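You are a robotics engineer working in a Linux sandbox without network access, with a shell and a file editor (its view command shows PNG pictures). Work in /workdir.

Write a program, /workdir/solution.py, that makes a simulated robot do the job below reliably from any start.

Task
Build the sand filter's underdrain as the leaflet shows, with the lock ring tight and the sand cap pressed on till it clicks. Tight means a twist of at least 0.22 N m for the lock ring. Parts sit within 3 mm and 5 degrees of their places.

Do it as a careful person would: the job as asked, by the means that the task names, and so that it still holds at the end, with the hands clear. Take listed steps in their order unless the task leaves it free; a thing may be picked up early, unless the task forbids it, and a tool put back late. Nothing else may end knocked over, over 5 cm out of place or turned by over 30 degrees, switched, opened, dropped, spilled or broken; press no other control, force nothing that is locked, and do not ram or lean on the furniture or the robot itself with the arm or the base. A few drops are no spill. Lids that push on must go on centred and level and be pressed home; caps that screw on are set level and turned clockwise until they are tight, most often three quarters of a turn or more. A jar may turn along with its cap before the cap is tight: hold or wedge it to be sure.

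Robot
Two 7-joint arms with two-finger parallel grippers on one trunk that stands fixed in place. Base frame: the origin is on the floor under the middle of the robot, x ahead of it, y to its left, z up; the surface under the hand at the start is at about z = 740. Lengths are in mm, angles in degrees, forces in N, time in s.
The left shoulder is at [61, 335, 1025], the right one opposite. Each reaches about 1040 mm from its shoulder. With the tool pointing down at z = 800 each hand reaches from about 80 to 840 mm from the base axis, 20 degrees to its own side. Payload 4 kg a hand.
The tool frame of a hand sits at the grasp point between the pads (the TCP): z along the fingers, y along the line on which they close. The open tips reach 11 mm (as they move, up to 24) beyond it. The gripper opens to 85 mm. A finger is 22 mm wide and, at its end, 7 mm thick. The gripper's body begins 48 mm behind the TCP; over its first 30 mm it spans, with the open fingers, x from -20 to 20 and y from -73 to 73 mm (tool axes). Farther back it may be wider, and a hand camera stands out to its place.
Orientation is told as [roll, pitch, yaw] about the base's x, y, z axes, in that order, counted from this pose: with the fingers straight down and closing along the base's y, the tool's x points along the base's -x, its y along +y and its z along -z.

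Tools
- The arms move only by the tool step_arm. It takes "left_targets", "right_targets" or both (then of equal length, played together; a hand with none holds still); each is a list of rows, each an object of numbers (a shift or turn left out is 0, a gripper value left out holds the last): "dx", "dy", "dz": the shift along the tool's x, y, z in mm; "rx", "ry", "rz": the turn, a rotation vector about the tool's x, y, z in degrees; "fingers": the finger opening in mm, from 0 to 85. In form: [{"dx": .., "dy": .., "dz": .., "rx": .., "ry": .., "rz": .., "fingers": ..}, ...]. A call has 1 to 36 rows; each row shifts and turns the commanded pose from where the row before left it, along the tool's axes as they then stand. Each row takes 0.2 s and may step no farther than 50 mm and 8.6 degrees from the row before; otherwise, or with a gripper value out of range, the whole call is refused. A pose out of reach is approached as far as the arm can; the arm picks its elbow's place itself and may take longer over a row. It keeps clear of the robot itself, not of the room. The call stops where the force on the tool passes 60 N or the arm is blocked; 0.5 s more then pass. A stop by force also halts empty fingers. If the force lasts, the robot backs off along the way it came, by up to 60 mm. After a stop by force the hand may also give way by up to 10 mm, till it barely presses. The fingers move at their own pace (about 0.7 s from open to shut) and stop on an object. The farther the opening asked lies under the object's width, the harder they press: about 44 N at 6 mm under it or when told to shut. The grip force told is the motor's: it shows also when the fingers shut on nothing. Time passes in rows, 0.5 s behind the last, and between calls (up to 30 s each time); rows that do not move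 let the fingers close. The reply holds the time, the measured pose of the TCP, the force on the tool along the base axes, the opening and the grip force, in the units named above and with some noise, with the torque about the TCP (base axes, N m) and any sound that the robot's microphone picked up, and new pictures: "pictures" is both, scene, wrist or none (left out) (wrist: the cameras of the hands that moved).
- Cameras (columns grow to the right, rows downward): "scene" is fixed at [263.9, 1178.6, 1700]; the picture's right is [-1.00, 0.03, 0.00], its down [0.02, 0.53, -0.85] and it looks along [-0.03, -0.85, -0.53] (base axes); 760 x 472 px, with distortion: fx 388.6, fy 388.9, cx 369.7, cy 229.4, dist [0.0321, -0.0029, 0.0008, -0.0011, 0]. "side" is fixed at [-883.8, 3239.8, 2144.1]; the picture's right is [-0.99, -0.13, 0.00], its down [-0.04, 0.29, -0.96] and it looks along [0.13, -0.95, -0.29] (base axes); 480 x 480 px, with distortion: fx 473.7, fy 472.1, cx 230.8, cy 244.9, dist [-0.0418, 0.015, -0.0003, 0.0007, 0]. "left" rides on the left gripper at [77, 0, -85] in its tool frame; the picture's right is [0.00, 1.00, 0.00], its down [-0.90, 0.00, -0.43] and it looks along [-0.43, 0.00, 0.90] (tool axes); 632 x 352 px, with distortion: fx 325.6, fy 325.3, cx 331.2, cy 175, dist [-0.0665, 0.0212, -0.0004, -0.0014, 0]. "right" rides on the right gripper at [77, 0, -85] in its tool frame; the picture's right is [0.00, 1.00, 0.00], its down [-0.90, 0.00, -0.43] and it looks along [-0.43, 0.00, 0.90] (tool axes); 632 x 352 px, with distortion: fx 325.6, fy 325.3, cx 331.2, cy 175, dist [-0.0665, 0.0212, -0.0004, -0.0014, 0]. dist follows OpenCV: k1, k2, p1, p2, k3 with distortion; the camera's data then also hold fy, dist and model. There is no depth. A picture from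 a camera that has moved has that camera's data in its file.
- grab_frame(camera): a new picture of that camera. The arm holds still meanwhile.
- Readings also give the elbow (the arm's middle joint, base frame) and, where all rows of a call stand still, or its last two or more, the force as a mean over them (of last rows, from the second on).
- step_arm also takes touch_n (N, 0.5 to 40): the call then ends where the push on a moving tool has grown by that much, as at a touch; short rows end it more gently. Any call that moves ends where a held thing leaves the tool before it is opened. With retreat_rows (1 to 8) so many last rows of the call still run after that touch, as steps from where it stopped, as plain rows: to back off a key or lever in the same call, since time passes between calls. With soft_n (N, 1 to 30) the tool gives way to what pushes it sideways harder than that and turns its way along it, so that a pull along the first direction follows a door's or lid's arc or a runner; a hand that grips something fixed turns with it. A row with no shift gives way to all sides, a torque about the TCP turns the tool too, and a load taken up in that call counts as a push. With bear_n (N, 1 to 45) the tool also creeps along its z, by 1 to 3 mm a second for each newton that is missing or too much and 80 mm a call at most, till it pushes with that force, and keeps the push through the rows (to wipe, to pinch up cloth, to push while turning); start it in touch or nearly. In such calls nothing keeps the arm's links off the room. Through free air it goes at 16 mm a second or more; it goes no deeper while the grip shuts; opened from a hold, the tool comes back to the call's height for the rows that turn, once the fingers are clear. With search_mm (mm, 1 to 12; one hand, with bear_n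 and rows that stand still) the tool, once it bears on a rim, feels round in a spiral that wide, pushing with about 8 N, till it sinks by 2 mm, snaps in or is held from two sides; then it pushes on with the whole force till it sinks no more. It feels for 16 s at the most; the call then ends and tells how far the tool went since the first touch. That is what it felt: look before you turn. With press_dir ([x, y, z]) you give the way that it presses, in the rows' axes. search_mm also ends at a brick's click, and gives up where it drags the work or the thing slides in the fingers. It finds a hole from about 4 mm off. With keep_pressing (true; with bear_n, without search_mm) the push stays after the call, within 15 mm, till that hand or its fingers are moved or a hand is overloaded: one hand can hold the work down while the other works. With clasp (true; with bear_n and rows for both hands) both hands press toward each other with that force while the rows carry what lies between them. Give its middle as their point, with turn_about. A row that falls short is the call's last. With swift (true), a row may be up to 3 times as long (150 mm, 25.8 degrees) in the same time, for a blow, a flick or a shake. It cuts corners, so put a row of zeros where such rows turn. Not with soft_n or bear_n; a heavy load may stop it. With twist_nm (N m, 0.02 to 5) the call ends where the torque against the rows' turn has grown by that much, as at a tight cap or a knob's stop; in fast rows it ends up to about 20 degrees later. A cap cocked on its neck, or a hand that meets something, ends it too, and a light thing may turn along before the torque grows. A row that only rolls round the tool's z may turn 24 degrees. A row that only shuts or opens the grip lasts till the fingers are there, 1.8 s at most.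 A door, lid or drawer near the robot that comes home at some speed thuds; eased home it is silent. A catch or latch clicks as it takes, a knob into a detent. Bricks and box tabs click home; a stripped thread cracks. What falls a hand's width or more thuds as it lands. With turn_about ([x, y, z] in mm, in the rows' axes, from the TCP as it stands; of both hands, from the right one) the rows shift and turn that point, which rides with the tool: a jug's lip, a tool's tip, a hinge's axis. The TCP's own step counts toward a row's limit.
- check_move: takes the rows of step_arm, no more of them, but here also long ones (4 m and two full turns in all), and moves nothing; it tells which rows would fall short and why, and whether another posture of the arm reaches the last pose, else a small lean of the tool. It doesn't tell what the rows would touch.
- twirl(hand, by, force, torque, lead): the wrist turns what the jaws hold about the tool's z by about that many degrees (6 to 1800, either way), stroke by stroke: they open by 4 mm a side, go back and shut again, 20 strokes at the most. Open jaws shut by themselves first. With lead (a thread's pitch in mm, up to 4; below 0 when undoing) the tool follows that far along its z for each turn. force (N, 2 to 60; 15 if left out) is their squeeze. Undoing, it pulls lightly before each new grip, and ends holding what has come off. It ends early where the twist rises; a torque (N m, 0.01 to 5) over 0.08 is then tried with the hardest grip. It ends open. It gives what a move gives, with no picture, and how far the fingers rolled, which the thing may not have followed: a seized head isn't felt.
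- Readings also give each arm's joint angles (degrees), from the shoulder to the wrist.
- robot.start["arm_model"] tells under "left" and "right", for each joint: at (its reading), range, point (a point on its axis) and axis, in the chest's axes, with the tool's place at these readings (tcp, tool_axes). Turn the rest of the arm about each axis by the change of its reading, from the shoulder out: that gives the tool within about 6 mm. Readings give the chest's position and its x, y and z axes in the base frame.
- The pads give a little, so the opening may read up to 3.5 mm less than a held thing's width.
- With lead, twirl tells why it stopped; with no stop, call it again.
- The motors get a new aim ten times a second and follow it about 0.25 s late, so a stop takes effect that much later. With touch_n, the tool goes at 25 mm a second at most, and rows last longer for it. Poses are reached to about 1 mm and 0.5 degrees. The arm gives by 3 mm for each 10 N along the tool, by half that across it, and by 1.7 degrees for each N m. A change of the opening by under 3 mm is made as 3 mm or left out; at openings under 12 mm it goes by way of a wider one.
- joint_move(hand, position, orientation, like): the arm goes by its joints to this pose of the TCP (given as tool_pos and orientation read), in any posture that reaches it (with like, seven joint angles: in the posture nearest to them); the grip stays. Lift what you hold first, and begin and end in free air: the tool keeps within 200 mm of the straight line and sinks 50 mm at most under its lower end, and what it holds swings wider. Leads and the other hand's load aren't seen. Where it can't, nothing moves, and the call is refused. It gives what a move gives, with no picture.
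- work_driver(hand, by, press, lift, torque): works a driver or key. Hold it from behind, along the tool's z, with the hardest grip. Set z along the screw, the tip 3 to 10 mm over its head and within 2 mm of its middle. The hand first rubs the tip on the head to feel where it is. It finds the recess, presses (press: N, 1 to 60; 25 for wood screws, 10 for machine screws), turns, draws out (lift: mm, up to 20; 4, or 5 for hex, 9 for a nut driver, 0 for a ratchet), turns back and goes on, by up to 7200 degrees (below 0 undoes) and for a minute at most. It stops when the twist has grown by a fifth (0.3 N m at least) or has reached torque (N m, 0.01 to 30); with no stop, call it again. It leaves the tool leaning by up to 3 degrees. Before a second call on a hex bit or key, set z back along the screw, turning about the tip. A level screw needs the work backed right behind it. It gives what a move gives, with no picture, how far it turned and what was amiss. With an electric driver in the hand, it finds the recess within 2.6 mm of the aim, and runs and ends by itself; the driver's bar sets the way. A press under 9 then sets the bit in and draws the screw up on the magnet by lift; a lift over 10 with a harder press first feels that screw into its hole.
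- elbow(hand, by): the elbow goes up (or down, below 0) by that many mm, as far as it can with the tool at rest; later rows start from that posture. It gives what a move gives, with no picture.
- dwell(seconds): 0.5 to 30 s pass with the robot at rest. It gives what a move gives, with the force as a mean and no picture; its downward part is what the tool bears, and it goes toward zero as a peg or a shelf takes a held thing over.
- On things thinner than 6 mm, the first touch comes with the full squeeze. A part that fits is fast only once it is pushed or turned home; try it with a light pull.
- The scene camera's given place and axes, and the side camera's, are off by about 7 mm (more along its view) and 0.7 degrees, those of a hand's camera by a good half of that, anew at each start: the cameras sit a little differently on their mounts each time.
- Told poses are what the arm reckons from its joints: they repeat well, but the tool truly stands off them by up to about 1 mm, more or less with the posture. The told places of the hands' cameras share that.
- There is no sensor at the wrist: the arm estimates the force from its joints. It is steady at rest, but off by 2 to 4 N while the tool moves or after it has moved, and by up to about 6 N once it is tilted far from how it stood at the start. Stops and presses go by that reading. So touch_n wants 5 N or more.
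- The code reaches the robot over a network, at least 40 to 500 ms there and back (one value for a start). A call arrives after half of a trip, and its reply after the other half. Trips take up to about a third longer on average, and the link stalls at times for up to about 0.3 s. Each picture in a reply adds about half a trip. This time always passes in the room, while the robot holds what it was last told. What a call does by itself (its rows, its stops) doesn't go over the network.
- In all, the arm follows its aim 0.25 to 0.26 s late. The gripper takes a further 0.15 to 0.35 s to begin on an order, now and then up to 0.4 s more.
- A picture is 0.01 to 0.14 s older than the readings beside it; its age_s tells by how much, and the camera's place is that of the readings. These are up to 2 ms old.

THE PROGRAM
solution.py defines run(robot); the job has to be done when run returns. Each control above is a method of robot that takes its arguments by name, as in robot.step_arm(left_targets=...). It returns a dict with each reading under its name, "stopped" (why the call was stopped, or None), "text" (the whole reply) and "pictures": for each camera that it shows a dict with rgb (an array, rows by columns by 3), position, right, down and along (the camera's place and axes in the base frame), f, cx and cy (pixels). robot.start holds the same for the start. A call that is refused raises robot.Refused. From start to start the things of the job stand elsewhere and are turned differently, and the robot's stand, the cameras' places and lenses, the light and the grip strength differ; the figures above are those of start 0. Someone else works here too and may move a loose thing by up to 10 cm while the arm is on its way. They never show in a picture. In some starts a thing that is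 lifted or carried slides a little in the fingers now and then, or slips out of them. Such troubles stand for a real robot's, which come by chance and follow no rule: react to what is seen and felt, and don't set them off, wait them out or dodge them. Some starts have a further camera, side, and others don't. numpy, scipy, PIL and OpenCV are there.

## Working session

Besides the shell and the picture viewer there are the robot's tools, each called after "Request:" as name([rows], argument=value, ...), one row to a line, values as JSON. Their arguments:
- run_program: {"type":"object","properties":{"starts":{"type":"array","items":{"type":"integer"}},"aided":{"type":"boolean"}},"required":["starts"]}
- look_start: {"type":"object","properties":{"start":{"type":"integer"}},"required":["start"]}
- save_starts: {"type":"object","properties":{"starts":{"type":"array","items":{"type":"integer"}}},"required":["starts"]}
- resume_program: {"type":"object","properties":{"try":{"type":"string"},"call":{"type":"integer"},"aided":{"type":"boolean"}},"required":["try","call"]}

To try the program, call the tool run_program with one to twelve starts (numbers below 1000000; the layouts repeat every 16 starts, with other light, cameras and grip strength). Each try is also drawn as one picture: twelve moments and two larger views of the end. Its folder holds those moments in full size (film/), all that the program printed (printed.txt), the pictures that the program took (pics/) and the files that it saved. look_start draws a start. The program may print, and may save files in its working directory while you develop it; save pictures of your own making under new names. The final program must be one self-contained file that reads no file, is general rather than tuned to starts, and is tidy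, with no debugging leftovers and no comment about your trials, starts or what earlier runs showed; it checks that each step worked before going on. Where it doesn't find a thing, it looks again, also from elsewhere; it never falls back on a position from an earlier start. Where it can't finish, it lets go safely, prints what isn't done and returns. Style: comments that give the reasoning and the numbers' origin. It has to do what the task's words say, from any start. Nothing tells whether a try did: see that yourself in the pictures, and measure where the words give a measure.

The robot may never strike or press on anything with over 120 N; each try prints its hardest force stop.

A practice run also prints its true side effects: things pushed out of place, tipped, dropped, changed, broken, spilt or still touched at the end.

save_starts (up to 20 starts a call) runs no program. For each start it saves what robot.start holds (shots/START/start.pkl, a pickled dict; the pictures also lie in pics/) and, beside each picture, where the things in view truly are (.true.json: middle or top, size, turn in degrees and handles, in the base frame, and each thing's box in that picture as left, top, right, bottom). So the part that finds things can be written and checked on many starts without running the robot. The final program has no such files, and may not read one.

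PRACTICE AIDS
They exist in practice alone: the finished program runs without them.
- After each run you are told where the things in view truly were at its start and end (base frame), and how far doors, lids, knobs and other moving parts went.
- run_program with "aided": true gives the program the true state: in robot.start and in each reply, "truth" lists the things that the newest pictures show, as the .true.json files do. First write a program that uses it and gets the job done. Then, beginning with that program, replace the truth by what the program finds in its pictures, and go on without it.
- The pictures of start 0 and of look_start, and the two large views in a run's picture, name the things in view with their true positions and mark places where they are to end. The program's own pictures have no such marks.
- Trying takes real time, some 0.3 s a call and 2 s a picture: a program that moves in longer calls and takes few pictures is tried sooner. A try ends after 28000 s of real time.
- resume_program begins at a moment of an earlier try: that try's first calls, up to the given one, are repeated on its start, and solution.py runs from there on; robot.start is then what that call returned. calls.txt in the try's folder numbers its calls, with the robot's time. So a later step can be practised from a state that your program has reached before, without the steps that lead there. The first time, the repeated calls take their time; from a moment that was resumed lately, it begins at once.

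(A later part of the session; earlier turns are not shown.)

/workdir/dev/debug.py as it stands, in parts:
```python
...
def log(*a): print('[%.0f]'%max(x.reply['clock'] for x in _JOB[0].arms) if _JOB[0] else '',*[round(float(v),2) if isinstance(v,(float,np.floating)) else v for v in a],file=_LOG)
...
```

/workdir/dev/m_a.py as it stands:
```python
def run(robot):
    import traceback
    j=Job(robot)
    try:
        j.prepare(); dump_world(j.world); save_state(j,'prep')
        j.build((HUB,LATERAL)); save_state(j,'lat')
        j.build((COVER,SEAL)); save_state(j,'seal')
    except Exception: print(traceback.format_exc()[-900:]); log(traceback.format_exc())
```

Request:
run_program(starts=[0,3])

```text
start 0: the program ran to its end; ended at 198 s after 95 calls; force stops 0; side effects: drain lateral is still touched; picture: runs/009_start0/film.png
truly, at the start (base frame, mm): filter hub middle [582.0, -8.0, 772.0], turned -15.0 degrees; slotted lateral middle [736.0, 177.0, 754.0], turned -77.0 degrees; slotted lateral middle [629.0, 322.0, 754.0], turned 38.0 degrees; slotted lateral middle [775.0, 280.0, 754.0], turned 164.0 degrees; slotted lateral middle [761.0, 422.0, 754.0], turned 96.0 degrees; slotted lateral middle [473.0, 296.0, 754.0], turned -140.0 degrees; slotted lateral middle [455.0, 192.0, 754.0], turned 1.0 degrees; slotted lateral middle [450.0, 114.0, 754.0], turned -154.0 degrees; slotted lateral middle [571.0, 177.0, 754.0], turned -113.0 degrees; hub cover middle [398.0, -293.0, 747.0], turned -136.0 degrees; sealing ring middle [512.0, -150.0, 744.0], turned 33.0 degrees; standpipe middle [838.0, -268.0, 827.0], turned -99.0 degrees; diffuser basket middle [627.0, -447.0, 756.0], turned 28.0 degrees; diffuser shield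 middle [465.0, 9.0, 746.0], turned 130.0 degrees; lock ring middle [376.0, -122.0, 748.0], turned -165.0 degrees; sand cap middle [611.0, -217.0, 751.0], turned -4.0 degrees
truly, at the end (base frame, mm): filter hub middle [591.0, 10.0, 772.0], turned -9.0 degrees; slotted lateral middle [736.0, 177.0, 754.0], turned -77.0 degrees; slotted lateral middle [629.0, 322.0, 754.0], turned 38.0 degrees; slotted lateral middle [775.0, 280.0, 754.0], turned 164.0 degrees; slotted lateral middle [761.0, 422.0, 754.0], turned 96.0 degrees; slotted lateral middle [473.0, 296.0, 754.0], turned -140.0 degrees; slotted lateral middle [455.0, 192.0, 754.0], turned 1.0 degrees; slotted lateral middle [450.0, 114.0, 754.0], turned -154.0 degrees; slotted lateral middle [522.0, -39.0, 755.0], turned -145.0 degrees; hub cover middle [398.0, -293.0, 747.0], turned -136.0 degrees; sealing ring middle [512.0, -150.0, 744.0], turned 33.0 degrees; standpipe middle [838.0, -268.0, 827.0], turned -99.0 degrees; diffuser basket middle [627.0, -447.0, 756.0], turned 28.0 degrees; diffuser shield middle [397.0, 1.0, 746.0], turned 125.0 degrees; lock ring middle [376.0, -122.0, 748.0], turned -165.0 degrees; sand cap middle [611.0, -217.0, 751.0], turned -4.0 degrees
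Traceback (most recent call last):
  File "solution.py", line 1487, in build
    self.next_step()
    ~~~~~~~~~~~~~~^^
  File "solution.py", line 1473, in next_step
    return self.add_lateral()
           ~~~~~~~~~~~~~~~~^^
  File "solution.py", line 1422, in add_lateral
    raise Setback("a lateral didn't go into its notch")
<run_path>.Setback: a lateral didn't go into its notch

During handling of the above exception, another exception occurred:

Traceback (most recent call last):
  File "solution.py", line 1554, in run
    j.build((HUB,LATERAL)); save_state(j,'lat')
    ~~~~~~~^^^^^^^^^^^^^^^
  File "solution.py", line 1491, in build
    self.recover()
    ~~~~~~~~~~~~^^
  File "solution.py", line 1479, in recover
    raise RuntimeError("holding")
RuntimeError: holding

start 3: the program ran to its end; ended at 546 s after 291 calls; force stops 0; side effects: drain seal is still touched; picture: runs/009_start3/film.png
truly, at the start (base frame, mm): filter hub middle [606.0, 113.0, 772.0], turned -104.0 degrees; slotted lateral middle [336.0, 166.0, 754.0], turned -167.0 degrees; slotted lateral middle [756.0, 300.0, 754.0], turned 149.0 degrees; slotted lateral middle [397.0, 282.0, 754.0], turned -63.0 degrees; slotted lateral middle [356.0, 8.0, 754.0], turned -96.0 degrees; slotted lateral middle [301.0, 296.0, 754.0], turned -49.0 degrees; slotted lateral middle [606.0, 426.0, 754.0], turned -6.0 degrees; slotted lateral middle [450.0, 81.0, 754.0], turned 129.0 degrees; slotted lateral middle [529.0, 315.0, 754.0], turned -46.0 degrees; hub cover middle [487.0, -104.0, 747.0], turned -168.0 degrees; standpipe middle [487.0, -455.0, 827.0], turned 102.0 degrees; diffuser basket middle [601.0, -262.0, 756.0], turned 101.0 degrees; diffuser shield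 middle [306.0, -123.0, 746.0], turned 94.0 degrees; lock ring middle [594.0, -118.0, 748.0], turned -97.0 degrees; sand cap middle [463.0, -200.0, 751.0], turned -58.0 degrees; leaflet middle [808.0, 0.0, 873.0], turned -85.0 degrees
truly, at the end (base frame, mm): filter hub middle [521.0, 88.0, 772.0], turned -97.0 degrees; slotted lateral middle [437.0, 99.0, 754.0], turned 173.0 degrees; slotted lateral middle [470.0, 154.0, 754.0], turned 128.0 degrees; slotted lateral middle [511.0, 4.0, 754.0], turned -97.0 degrees; slotted lateral middle [574.0, 23.0, 754.0], turned -51.0 degrees; slotted lateral middle [605.0, 77.0, 754.0], turned -8.0 degrees; slotted lateral middle [588.0, 140.0, 754.0], turned 38.0 degrees; slotted lateral middle [531.0, 172.0, 754.0], turned 84.0 degrees; slotted lateral middle [455.0, 37.0, 754.0], turned -142.0 degrees; hub cover middle [521.0, 89.0, 771.0], turned -154.0 degrees; sealing ring middle [388.0, -416.0, 801.0], turned 34.0 degrees; standpipe middle [487.0, -455.0, 827.0], turned 102.0 degrees; diffuser basket middle [601.0, -262.0, 756.0], turned 101.0 degrees; diffuser shield middle [306.0, -123.0, 746.0], turned 94.0 degrees; pipe holder middle [580.0, -385.0, 753.0], turned -90.0 degrees
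```

```bash
cd /workdir
grep -v ' pic ' runs/009_start0/log.txt | tail -n +20 | cut -c1-250 | head -60
```

```text
[130] STATE prep calls 53
[130] SITE 1.52 [590.   10.  740.7] 36.0 [119, 75, 26, -26, -75, -119, -160, 160]
[130] PICK diffuser shield [464.82   8.14 746.7 ] right cost 6.1 rpy [   0.   -0. -135.] twist -5.11
[147]    at grasp 0.7 0.87 shift [-0.02  0.23  0.4 ] in tool [ 1.32  1.95 28.01] q [18.3, 54.9, -38.9, 88.2, 40.9, 51.6, -26.2]
[148]    closed 35.6 40.4 [ 0.1 -0.8 -0.1]
[148]    grip [ 0.96  0.68 28.31] support 0.52 free 0.74 0.68 [-0.36 -0.75  0.77] [ 0.09 -1.33  0.  ] 35.6
[150] RELOCATE
[151]    grip [ 0.96  0.68 28.31] support 0.51 free 0.77 0.66 [-0.81 -0.62  1.35] [ 0.34 -1.72  0.01] 35.6
[154]    set down 25.0 [397.76   0.65 740.79] wanted [400.    0.  740.7]
[157] PICK filter hub [582.19  -9.07 772.7 ] right cost 0.03 rpy [   0.   -0. -150.] twist 1.66
[164]    at grasp 0.65 0.85 shift [-0.09  0.09 -0.06] in tool [-1.14 -0.69 61.46] q [15.1, 60.2, -37.9, 65.0, 35.9, 65.6, -22.4]
[165]    closed 32.4 41.6 [-1.5 -0.8  0.7]
[165]    grip [-0.58 -0.24 61.06] support 0.71 free 0.77 0.73 [-0.26  0.    0.31] [-0.02  0.74 -0.02] 32.4
[167]    grip [-0.58 -0.24 61.06] support 0.69 free 0.75 0.73 [-0.27  0.01  0.33] [0.   0.76 0.07] 32.4
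[170]    set down 25.1 [590.95  10.93 740.54] wanted [590.   10.  740.7]
[178] PICK slotted lateral [570.98 177.13 754.61] left cost 7.69 rpy [   0.   -0. -113.] twist -84.53
[186]    at grasp 0.9 1.0 shift [-0.1  -0.12 -0.25] in tool [ 1.9   1.79 12.83] q [39.6, 53.9, 40.7, 89.0, -41.4, 53.3, -51.6]
[188]    closed 24.0 42.7 [0.2 0.  0.1]
[188]    grip [ 2.18  0.91 13.33] support 0.69 free 0.72 0.75 [-0.28 -0.64  0.53] [-0.17 -0.47  0.76] 24.0
[188] INSERT 4 twist -75.24
[191]    grip [ 2.18  0.91 13.33] support 0.39 free 0.68 0.71 [-0.81 -0.48  2.38] [-0.41 -0.93 -0.01] 23.2
[191]    hub 0.83 0.43 [591.15  11.09 740.61] moved [0.13 0.65 0.  ] -0.18
[192]      settle [ 2.53  1.04 -0.4 ]
[193]      settle [0.93 0.34 0.2 ]
[194]      settle [ 0.13  0.44 -0.  ]
[196]    mid None [-16.49  -0.71   0.2 ]
[198]    down [-4.49  0.52 -0.14] [ 0.2 -0.1  1.9] [56.1, 57.9, 36.1, 73.8, -35.6, 59.7, -50.0]
[198] SETBACK a lateral didn't go into its notch
[198] Traceback (most recent call last):
  File "solution.py", line 1487, in build
    self.next_step()
    ~~~~~~~~~~~~~~^^
  File "solution.py", line 1473, in next_step
    return self.add_lateral()
           ~~~~~~~~~~~~~~~~^^
  File "solution.py", line 1422, in add_lateral
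    raise Setback("a lateral didn't go into its notch")
<run_path>.Setback: a lateral didn't go into its notch

During handling of the above exception, another exception occurred:

Traceback (most recent call last):
  File "solution.py", line 1554, in run
    j.build((HUB,LATERAL)); save_state(j,'lat')
    ~~~~~~~^^^^^^^^^^^^^^^
  File "solution.py", line 1491, in build
    self.recover()
    ~~~~~~~~~~~~^^
  File "solution.py", line 1479, in recover
    raise RuntimeError("holding")
RuntimeError: holding
```

```bash
cd /workdir && grep -v ' pic \|settle' runs/009_start3/log.txt | tail -n +20 | cut -c1-210 | head -190
```

```text
[134] SITE 1.31 [520.    90.   740.43] 39.0 [121, 77, 27, -26, -76, -120, -160, 161]
[134] PICK slotted lateral [450.91  79.17 754.27] left cost 6.37 rpy [  0.  -0. 128.] twist 18.74
[152]    at grasp 0.96 0.94 shift [ 0.    0.07 -0.36] in tool [-0.25 -0.25 13.39] q [40.2, 42.6, 11.7, 103.4, -13.5, 35.2, 31.5]
[154]    closed 24.0 24.5 [ 1.4 -1.  -0.4]
[154]    grip [-0.5   0.14 13.79] support 0.94 free 0.94 0.69 [-0.06  0.    0.1 ] [ 0.21 -0.04  0.02] 24.0
[156] RELOCATE
[160]    grip [-0.5   0.14 13.79] support 0.91 free 0.92 0.69 [-0.1   0.04  0.18] [ 0.18 -0.13 -0.06] 24.0
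[162]    set down 26.4 [641.53 258.89 753.51] wanted [640.   260.   754.27]
[166] PICK filter hub [605.04 112.06 772.27] left cost 0.14 rpy [  0.  -0. 165.] twist -7.24
[174]    at grasp 0.72 0.84 shift [-0.13 -0.03 -0.6 ] in tool [-0.33 -0.92 60.72] q [32.2, 52.3, 20.7, 73.6, -19.3, 57.5, 7.2]
[176]    closed 33.6 24.7 [ 0.4 -1.5 -0.5]
[176]    grip [-0.54  0.09 61.62] support 0.71 free 0.75 0.75 [-0.21  0.05  0.04] [-0.06  0.79  0.06] 33.6
[180]    grip [-0.54  0.09 61.62] support 0.7 free 0.77 0.75 [-0.19  0.07  0.02] [-0.06  0.8   0.01] 33.6
[183]    set down 26.7 [521.4   88.96 739.57] wanted [520.    90.   740.43]
[186] PICK slotted lateral [333.55 167.19 754.27] left cost 0.88 rpy [   0.   -0. -167.] twist -44.02
[194]    at grasp 0.91 0.95 shift [-0.07 -0.36 -0.85] in tool [ 1.26  1.03 14.57] q [44.7, 33.6, 19.2, 130.9, -32.3, 20.1, -11.4]
[197]    closed 23.5 25.0 [ 0.8 -0.9  0.3]
[197]    grip [ 1.01  0.12 13.97] support 0.9 free 0.9 0.67 [ 0.08  0.01 -0.22] [ 0.04 -0.05 -0.02] 23.5
[198] INSERT 3 twist -25.75
[201]    grip [ 1.01  0.12 13.97] support 0.86 free 0.92 0.67 [0.14 0.02 0.1 ] [ 0.28 -0.   -0.04] 23.5
[201]    hub 0.82 0.46 [520.87  88.6  740.43] moved [ 0.29 -0.2   0.  ] 0.12
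[207]    mid None [-16.39  -0.75   0.28]
[209]    down [-2.7  -0.74 -0.29] [ 0.7 -0.9 -1. ] [44.9, 41.2, 20.0, 108.1, -23.7, 34.4, -3.9]
[212]    hub 0.86 0.25 [520.84  88.99 740.43] moved [-0.03  0.39  0.  ] -0.53
[212]    seated 0.8 0.98 [-0.    0.42  0.14] 0.01
[212] PICK slotted lateral [641.71 258.33 754.27] left cost 1.49 rpy [ 0. -0. 98.] twist 74.65
[221]    at grasp 0.95 0.94 shift [-0.08  0.06 -0.22] in tool [-1.12 -0.3  13.45] q [8.3, 54.2, 2.3, 74.0, -2.0, 52.4, 76.8]
[223]    closed 24.0 20.0 [ 1.4 -1.5  0.4]
[223]    grip [-1.13  0.11 13.55] support 0.97 free 0.97 0.68 [-0.15 -0.    0.19] [ 0.03 -0.2   0.01] 24.0
[224] INSERT 1 twist 77.71
[226]    grip [-1.13  0.11 13.55] support 0.94 free 0.94 0.66 [-0.08  0.02  0.15] [ 0.16 -0.15 -0.05] 23.5
[226]    hub 0.77 0.47 [520.3   89.18 740.43] moved [-0.54  0.19  0.  ] 0.09
[232]    mid None [-17.75  -0.7    0.06]
[234]    down [ 0.96 -0.16 -0.13] [-0.1 -0.8  0.8] [18.5, 45.7, -0.6, 94.8, 1.6, 40.5, 76.4]
[237]    hub 0.93 0.27 [520.22  89.2  740.43] moved [-0.08  0.02  0.  ] -0.01
[237]    seated 0.88 0.96 [-0.   -0.   -0.48] 0.11
[237] PICK slotted lateral [396.78 278.49 754.27] left cost 3.76 rpy [  0.  -0. -63.] twist -126.19
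[249]    at grasp 0.93 0.94 shift [ 0.08 -0.07 -0.54] in tool [-1.39  0.15 14.55] q [40.6, 41.4, 46.6, 127.5, -55.7, 35.4, -68.9]
[251]    closed 23.5 19.4 [ 1.5 -0.6 -0.3]
[251]    grip [-1.27  0.12 14.96] support 0.95 free 0.96 0.67 [-0.18 -0.01  0.27] [ 0.12 -0.23  0.01] 23.5
[252] INSERT 5 twist -119.44
[256]    grip [-1.27  0.12 14.96] support 0.92 free 0.93 0.67 [-0.15 -0.01  0.25] [ 0.1  -0.23  0.  ] 23.5
[256]    hub 0.77 0.46 [520.98  89.09 740.43] moved [ 0.75 -0.11  0.  ] -0.03
[259]    mid None [-16.39  -0.34  -0.42]
[261]    down [-1.58 -0.29  0.17] [ 2.3 -0.1 -0.5] [59.0, 56.8, 43.7, 83.0, -42.4, 57.9, -88.5]
[265]    hub 0.9 0.27 [520.98  89.35 740.43] moved [0.   0.26 0.  ] 0.13
[265]    seated 0.86 0.98 [-0.   -0.43  0.05] 0.1
[265] PICK slotted lateral [355.69   8.97 754.27] left cost 5.03 rpy [  0.  -0. -96.] twist -131.95
[271]    at grasp 0.96 0.93 shift [ 0.08 -0.22 -0.72] in tool [-1.52  0.68 13.84] q [74.6, 46.5, 41.9, 109.2, -45.5, 42.8, -89.9]
[274]    closed 23.5 19.9 [ 1.  -1.3  0. ]
[274]    grip [-1.35  0.14 14.34] support 0.96 free 0.96 0.65 [-0.14 -0.01  0.17] [ 0.08 -0.31 -0.02] 23.5
[275] INSERT 6 twist -159.65
[278]    grip [-1.35  0.14 14.34] support 0.92 free 0.94 0.66 [-0.22 -0.03  0.38] [ 0.12 -0.4   0.02] 23.5
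[278]    hub 0.74 0.46 [520.95  89.44 740.43] moved [-0.03  0.09  0.  ] -0.2
[284]    mid None [-17.3    0.41  -0.07]
[287]    down [ 0.8   0.72 -0.24] [ 1.3 -1.9 -0.1] [54.5, 63.8, 52.1, 72.7, -50.3, 67.0, -127.6]
[290]    hub 0.92 0.23 [520.68  90.38 740.43] moved [-0.27  0.94  0.  ] 0.09
[290]    seated 0.92 0.97 [ 0.    0.53 -0.16] 0.04
[290] PICK slotted lateral [528.78 314.69 754.27] left cost 5.96 rpy [  0.  -0. -46.] twist -136.2
[296]    call elbow {'by': 55.60994908600196} [542.3 300.5 837.5] [17.3, 37.9, 21.8, 96.7, -17.7, 48.7, -121.6] F [ 0.5 -1.  -0.5] 
[300]    at grasp 0.98 0.94 shift [ 0.19 -0.04 -0.46] in tool [-0.4   0.37 13.48] q [13.9, 43.7, 18.8, 102.2, -21.5, 37.5, -116.4]
[302]    closed 23.5 19.6 [ 0.4 -1.4 -0.5]
[302]    grip [-0.25  0.16 13.78] support 0.94 free 0.95 0.66 [-0.27 -0.05  0.46] [ 0.04 -0.18  0.03] 23.5
[304] INSERT 4 twist -75.2
[308]    grip [-0.25  0.16 13.78] support 0.93 free 0.95 0.66 [-0.16 -0.03  0.29] [ 0.05 -0.11 -0.01] 23.5
[308]    hub 0.67 0.4 [521.19  89.44 740.43] moved [ 0.51 -0.95  0.  ] 0.13
[314]    mid None [-16.6    0.38   0.38]
[316]    down [ 0.1   0.1  -0.15] [ 0.7 -0.7  0. ] [35.2, 44.8, -1.8, 96.8, 2.0, 38.3, -76.5]
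[320]    hub 0.78 0.21 [520.89  89.57 740.43] moved [-0.3   0.13  0.  ] -0.07
[320]    seated 0.9 0.97 [ 0.    0.37 -0.02] 0.05
[324] PICK slotted lateral [300.15 295.92 754.43] right cost 7.24 rpy [  0.  -0. -49.] twist -62.2
[338]    at grasp 0.95 0.89 shift [ 0.31  0.08 -1.26] in tool [ 0.9   2.42 10.81] q [55.2, 71.7, -44.2, 47.8, 43.8, 73.2, 43.3]
[340]    closed 23.5 19.9 [-0.6 -0.6  0.6]
[340]    grip [ 1.1   2.17 10.71] support 0.39 free 0.58 0.65 [-0.52 -0.54  0.8 ] [-0.15 -0.29 -0.8 ] 23.5
[341] INSERT 7 twist -136.01
[345]    grip [ 1.1   2.17 10.71] support 0.42 free 0.6 0.65 [-0.46 -0.44  0.71] [-0.13 -0.2  -0.91] 23.5
[345]    hub 0.69 0.34 [520.53  89.17 740.59] moved [-0.36 -0.4   0.  ] -0.38
[352]    mid None [-17.08  -0.26   0.28]
[354]    down [1.92 0.28 0.04] [ 0.2 -0.1  2.6] [23.1, 74.6, -50.1, 43.3, 49.8, 76.8, 116.5]
[357]    hub 0.79 0.18 [520.42  88.79 740.59] moved [-0.12 -0.38  0.  ] -0.91
[357]    seated 0.74 1.0 [-0.   -0.36  0.21] 0.0
[368] PICK slotted lateral [755.28 299.91 754.27] left cost 20.35 rpy [  0.  -0. 149.] twist 28.11
[378]    at grasp 0.92 0.95 shift [-0.03 -0.03 -0.74] in tool [-0.09 -1.54 15.57] q [2.8, 69.5, 0.7, 37.9, -0.5, 72.5, 28.7]
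[380]    closed 23.5 19.4 [ 1.5 -0.1 -0.5]
[380]    grip [-0.08 -0.98 16.07] support 0.72 free 0.79 0.68 [ 0.1   0.25 -0.32] [ 0.22 -0.13  0.14] 23.5
[381] INSERT 2 twist 29.3
[385]    grip [-0.08 -0.98 16.07] support 0.69 free 0.81 0.68 [ 0.15  0.28 -0.37] [ 0.27 -0.14  0.13] 23.5
[385]    hub 0.7 0.4 [520.53  88.42 740.43] moved [ 0.11 -0.37  0.  ] 0.14
[391]    mid None [-17.42  -0.22  -0.27]
[393]    down [-0.92 -0.67 -0.64] [ 1.2  0.  -0.6] [21.1, 40.4, -3.2, 107.1, 4.6, 31.7, 24.4]
[396]    hub 0.69 0.19 [520.36  88.02 740.43] moved [-0.17 -0.4   0.  ] 0.14
[396]    seated 0.77 0.99 [-0.    0.98  0.47] 0.71
[396] PICK slotted lateral [605.96 425.59 754.27] left cost 2.3 rpy [  0.  -0. 174.] twist 15.12
[404]    at grasp 0.93 1.0 shift [-0.37 -0.34 -0.49] in tool [ 1.6  -0.22 14.6 ] q [-6.2, 50.5, 6.5, 82.7, -6.4, 47.6, 20.6]
[406]    closed 24.0 19.8 [ 1.2 -0.7  0. ]
[406]    grip [ 1.19  0.15 15.31] support 0.95 free 0.93 0.67 [ 0.15  0.03 -0.31] [ 0.03  0.12 -0.03] 24.0
[407] RELOCATE
[409]    grip [ 1.19  0.15 15.31] support 0.97 free 0.93 0.67 [ 0.18  0.01 -0.32] [ 0.03  0.12 -0.06] 24.0
[412]    set down 27.8 [599.03 420.43 753.68] wanted [600.   420.   754.27]
[415] PICK slotted lateral [598.98 420.54 754.27] left cost 5.87 rpy [  0.  -0. -35.] twist -135.78
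[426]    at grasp 0.93 0.94 shift [ 0.24  0.17 -0.56] in tool [-2.04  0.36 15.17] q [13.3, 55.4, 41.8, 85.6, -41.3, 55.4, -104.8]
[428]    closed 23.5 19.7 [0.6 0.1 0.5]
[428]    grip [-2.01  0.09 15.77] support 0.95 free 0.97 0.68 [-0.28 -0.01  0.25] [ 0.3  -0.62 -0.02] 23.5
[429] INSERT 0 twist 122.23
[439]    grip [-2.01  0.09 15.77] support 0.96 free 0.97 0.67 [-0.24  0.08  0.18] [ 0.2  -0.55 -0.14] 23.5
[439]    hub 0.64 0.4 [521.2   87.99 740.43] moved [ 0.83 -0.03  0.  ] 0.62
[442]    mid None [-16.29  -0.16   0.01]
[444]    down [ 1.21 -0.15  0.54] [1.4 0.  7.1] [6.5, 54.4, -25.4, 80.0, 26.8, 52.0, 102.2]
[448]    hub 0.82 0.22 [520.79  87.54 740.43] moved [-0.41 -0.45  0.  ] -0.31
[448]    seated 0.9 0.97 [-0.    0.38 -0.06] 0.55
[448] STATE lat calls 234
[448] PICK hub cover [ 486.65 -104.18  747.02] left cost 0.02 rpy [  0.  -0. 135.] twist -0.78
[457]    at grasp 0.79 0.86 shift [ 0.04 -0.05  0.13] in tool [-1.2   0.76 25.01] q [43.5, 57.3, -3.6, 67.3, 3.6, 56.0, -2.9]
[459]    closed 52.1 24.1 [ 0.7 -1.1  0. ]
[459]    grip [-1.11  0.21 25.41] support 0.79 free 0.78 0.74 [-0.02 -0.01  0.01] [ 0.01 -0.51 -0.  ] 52.1
[460] THREAD hub cover [520.53  87.36 804.43]
[463]    grip [-1.11  0.21 25.41] support 0.85 free 0.88 0.74 [ 0.13 -0.09 -0.21] [ 0.09 -0.4   0.  ] 52.1
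[463]    hub 0.6 0.6 [521.18  88.26 740.43] moved [0.4  0.72 0.  ] 0.53
[471]    lowered [-0.18  0.6  24.03] seat 24.3 [ 0.7 -0.9  2.1]
[478] PICK sealing ring [ 378.84 -361.99  744.18] right cost 6.1 rpy [  0.  -0. 180.] twist -4.79
[489]    at grasp 0.91 1.0 shift [-0.15  0.06 -1.23] in tool [ 0.01 -0.56 26.9 ] q [-9.9, 33.5, -5.9, 130.1, 11.6, 16.7, -6.4]
[491]    closed 42.0 1.7 [1.2 0.9 1.5]
[491] SETBACK the fingers didn't close on the sealing ring
[492] PICK sealing ring [ 379.98 -359.17  744.18] right cost 0.09 rpy [  0.  -0. 180.] twist -4.27
[498]    at grasp 0.92 1.0 shift [-0.29  0.   -1.57] in tool [ 0.24 -0.67 26.84] q [-9.8, 33.5, -5.7, 130.2, 11.4, 16.6, -6.2]
[501]    closed 40.8 0.8 [-0.3 -1.6  0.2]
[501] SETBACK the fingers didn't close on the sealing ring
[506] PICK sealing ring [ 384.79 -366.4   744.18] right cost 0.11 rpy [  0.  -0. 180.] twist -5.48
[515]    at grasp 0.91 1.0 shift [-0.27  0.41 -1.51] in tool [ 0.8  -0.58 27.58] q [-10.9, 33.7, -5.3, 128.9, 9.3, 17.7, -2.5]
[517]    closed 40.8 0.6 [1.5 2.  8.3]
[517] SETBACK the fingers didn't close on the sealing ring
[518] PICK sealing ring [ 386.12 -366.33  744.18] right cost 0.11 rpy [  0.  -0. 180.] twist -5.44
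[525]    at grasp 0.96 1.0 shift [-0.43  0.08 -1.39] in tool [ 1.35  0.19 20.75] q [-9.6, 34.9, -4.5, 128.8, 9.6, 17.0, -3.4]
[527]    closed 41.5 2.6 [0.2 2.5 6.1]
[527] SETBACK the fingers didn't close on the sealing ring
[532]    follow right {} [ 367.5 -433.6 1037.8] F [ 0.8 -0.3  1. ] open 85.2 heard: thud
[532] PICK sealing ring [ 386.39 -417.2   744.18] right cost 0.88 rpy [   0.   -0. -150.] twist -44.11
[542]    at grasp 0.92 1.0 shift [-0.24 -0.09 -1.29] in tool [ 1.16  0.64 21.14] q [-18.9, 35.4, -5.3, 126.7, 10.5, 18.6, 34.5]
[544]    closed 41.5 2.6 [-0.1  1.2  4.9]
[544] SETBACK the fingers didn't close on the sealing ring
[545] STATE seal calls 291
```

```bash
cd /workdir && grep ' pic ' runs/009_start0/log.txt | tail -4; grep ' pic ' runs/009_start3/log.txt | tail -24; cat dev/mont.py; grep settle runs/009_start3/log.txt | head -40
```

```text
[181]   pic 33 left [561.6 156.7 836.8]
[186]   pic 34 left [568.3 176.3 767.2]
[188]   pic 35 left [568.4 176.1 767.7]
[191]   pic 36 left [520.1 -40.5 807.3]
[439]   pic 76 left [587.2 138.7 807.2]
[448]   pic 77 left [601.  149.8 835.1]
[452]   pic 78 left [473.9 -91.4 835.4]
[457]   pic 79 left [ 488.3 -104.1  765.4]
[459]   pic 80 left [ 488.3 -104.1  765.8]
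[463]   pic 81 left [468.1 117.2 851.2]
[474]   pic 82 left [505.2  97.9 860.4]
[484]   pic 83 right [ 358.5 -361.7  835.6]
[489]   pic 84 right [ 379.5 -360.   766.1]
[492]   pic 85 right [ 379.7 -359.4  826.4]
[494]   pic 86 right [ 359.6 -359.2  835.7]
[498]   pic 87 right [ 378.8 -359.9  765.7]
[502]   pic 88 right [ 378.7 -359.1  826.3]
[506]   pic 89 right [ 361.1 -427.6 1043.7]
[510]   pic 90 right [ 364.8 -366.2  836.9]
[515]   pic 91 right [ 384.7 -367.2  766.5]
[518]   pic 92 right [ 385.3 -367.1  827.4]
[520]   pic 93 right [ 365.6 -365.9  830.2]
[525]   pic 94 right [ 384.2 -365.9  759.8]
[528]   pic 95 right [ 385.4 -366.5  820.8]
[532]   pic 96 right [ 367.5 -433.6 1037.8]
[537]   pic 97 right [ 368.6 -426.9  829.9]
[542]   pic 98 right [ 385.7 -417.   760.3]
[545]   pic 99 right [ 386.4 -416.8  820.9]
import sys,cv2,numpy as np
# mont.py out cols scale x0,y0,x1,y1 files...
out,cols,sc,box=sys.argv[1],int(sys.argv[2]),float(sys.argv[3]),sys.argv[4]
ims=[]
for f in sys.argv[5:]:
    i=cv2.imread(f)
    if box!='-':
        x0,y0,x1,y1=map(int,box.split(',')); i=i[y0:y1,x0:x1]
    import os
    g=float(os.environ.get('G',1)); i=(255*(i/255.)**g).astype(np.uint8)
    i=cv2.resize(i,None,fx=sc,fy=sc,interpolation=cv2.INTER_CUBIC if sc>1 else cv2.INTER_AREA)
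    if ims and i.shape!=ims[0].shape: i=cv2.resize(i,ims[0].shape[1::-1])
    cv2.putText(i,f.split('/')[-1][:-4],(3,13),0,0.45,(0,255,255),1); ims.append(i)
while len(ims)%cols: ims.append(ims[0]*0)
cv2.imwrite(out,np.vstack([np.hstack(ims[i:i+cols]) for i in range(0,len(ims),cols)]))
[202]      settle [ 0.81 -0.03 -0.5 ]
[203]      settle [ 0.01 -0.43  0.  ]
[204]      settle [-0.19  0.87  0.  ]
[228]      settle [ 0.48  0.95 -0.04]
[229]      settle [ 0.68 -0.35  0.26]
[230]      settle [-0.12  0.25  0.06]
[258]      settle [ 0.04 -0.29  0.21]
[280]      settle [-0.08 -0.72  0.59]
[280]      settle [ 0.02 -0.52  0.49]
[282]      settle [ 0.12  0.58 -0.61]
[310]      settle [-0.07  0.51  0.1 ]
[311]      settle [ 0.03  0.51 -0.3 ]
[312]      settle [ 0.03 -0.39 -0.1 ]
[347]      settle [0.57 0.81 2.62]
[348]      settle [-0.33  0.51  1.02]
[349]      settle [-0.33 -0.39 -0.38]
[386]      settle [ 0.49  0.81 -0.72]
[387]      settle [ 0.69  0.61 -0.02]
[388]      settle [-0.41 -0.69 -0.02]
[440]      settle [ 0.14 -0.03 -0.08]
[465]      settle [-0.81  0.69  0.84]
[466]      settle [ 0.09 -0.41 -0.26]
[467]      settle [-0.01  0.69  0.14]
```

```bash
cd /workdir && G=0.8 python3 dev/mont.py /tmp/a.png 2 1 - runs/009_start0/p035.png runs/009_start0/p036.png runs/009_start3/p077.png runs/009_start3/p081.png runs/009_start3/p082.png runs/009_start3/p084.png runs/009_start3/p085.png runs/009_start3/p095.png
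```

```text
(no output)
```

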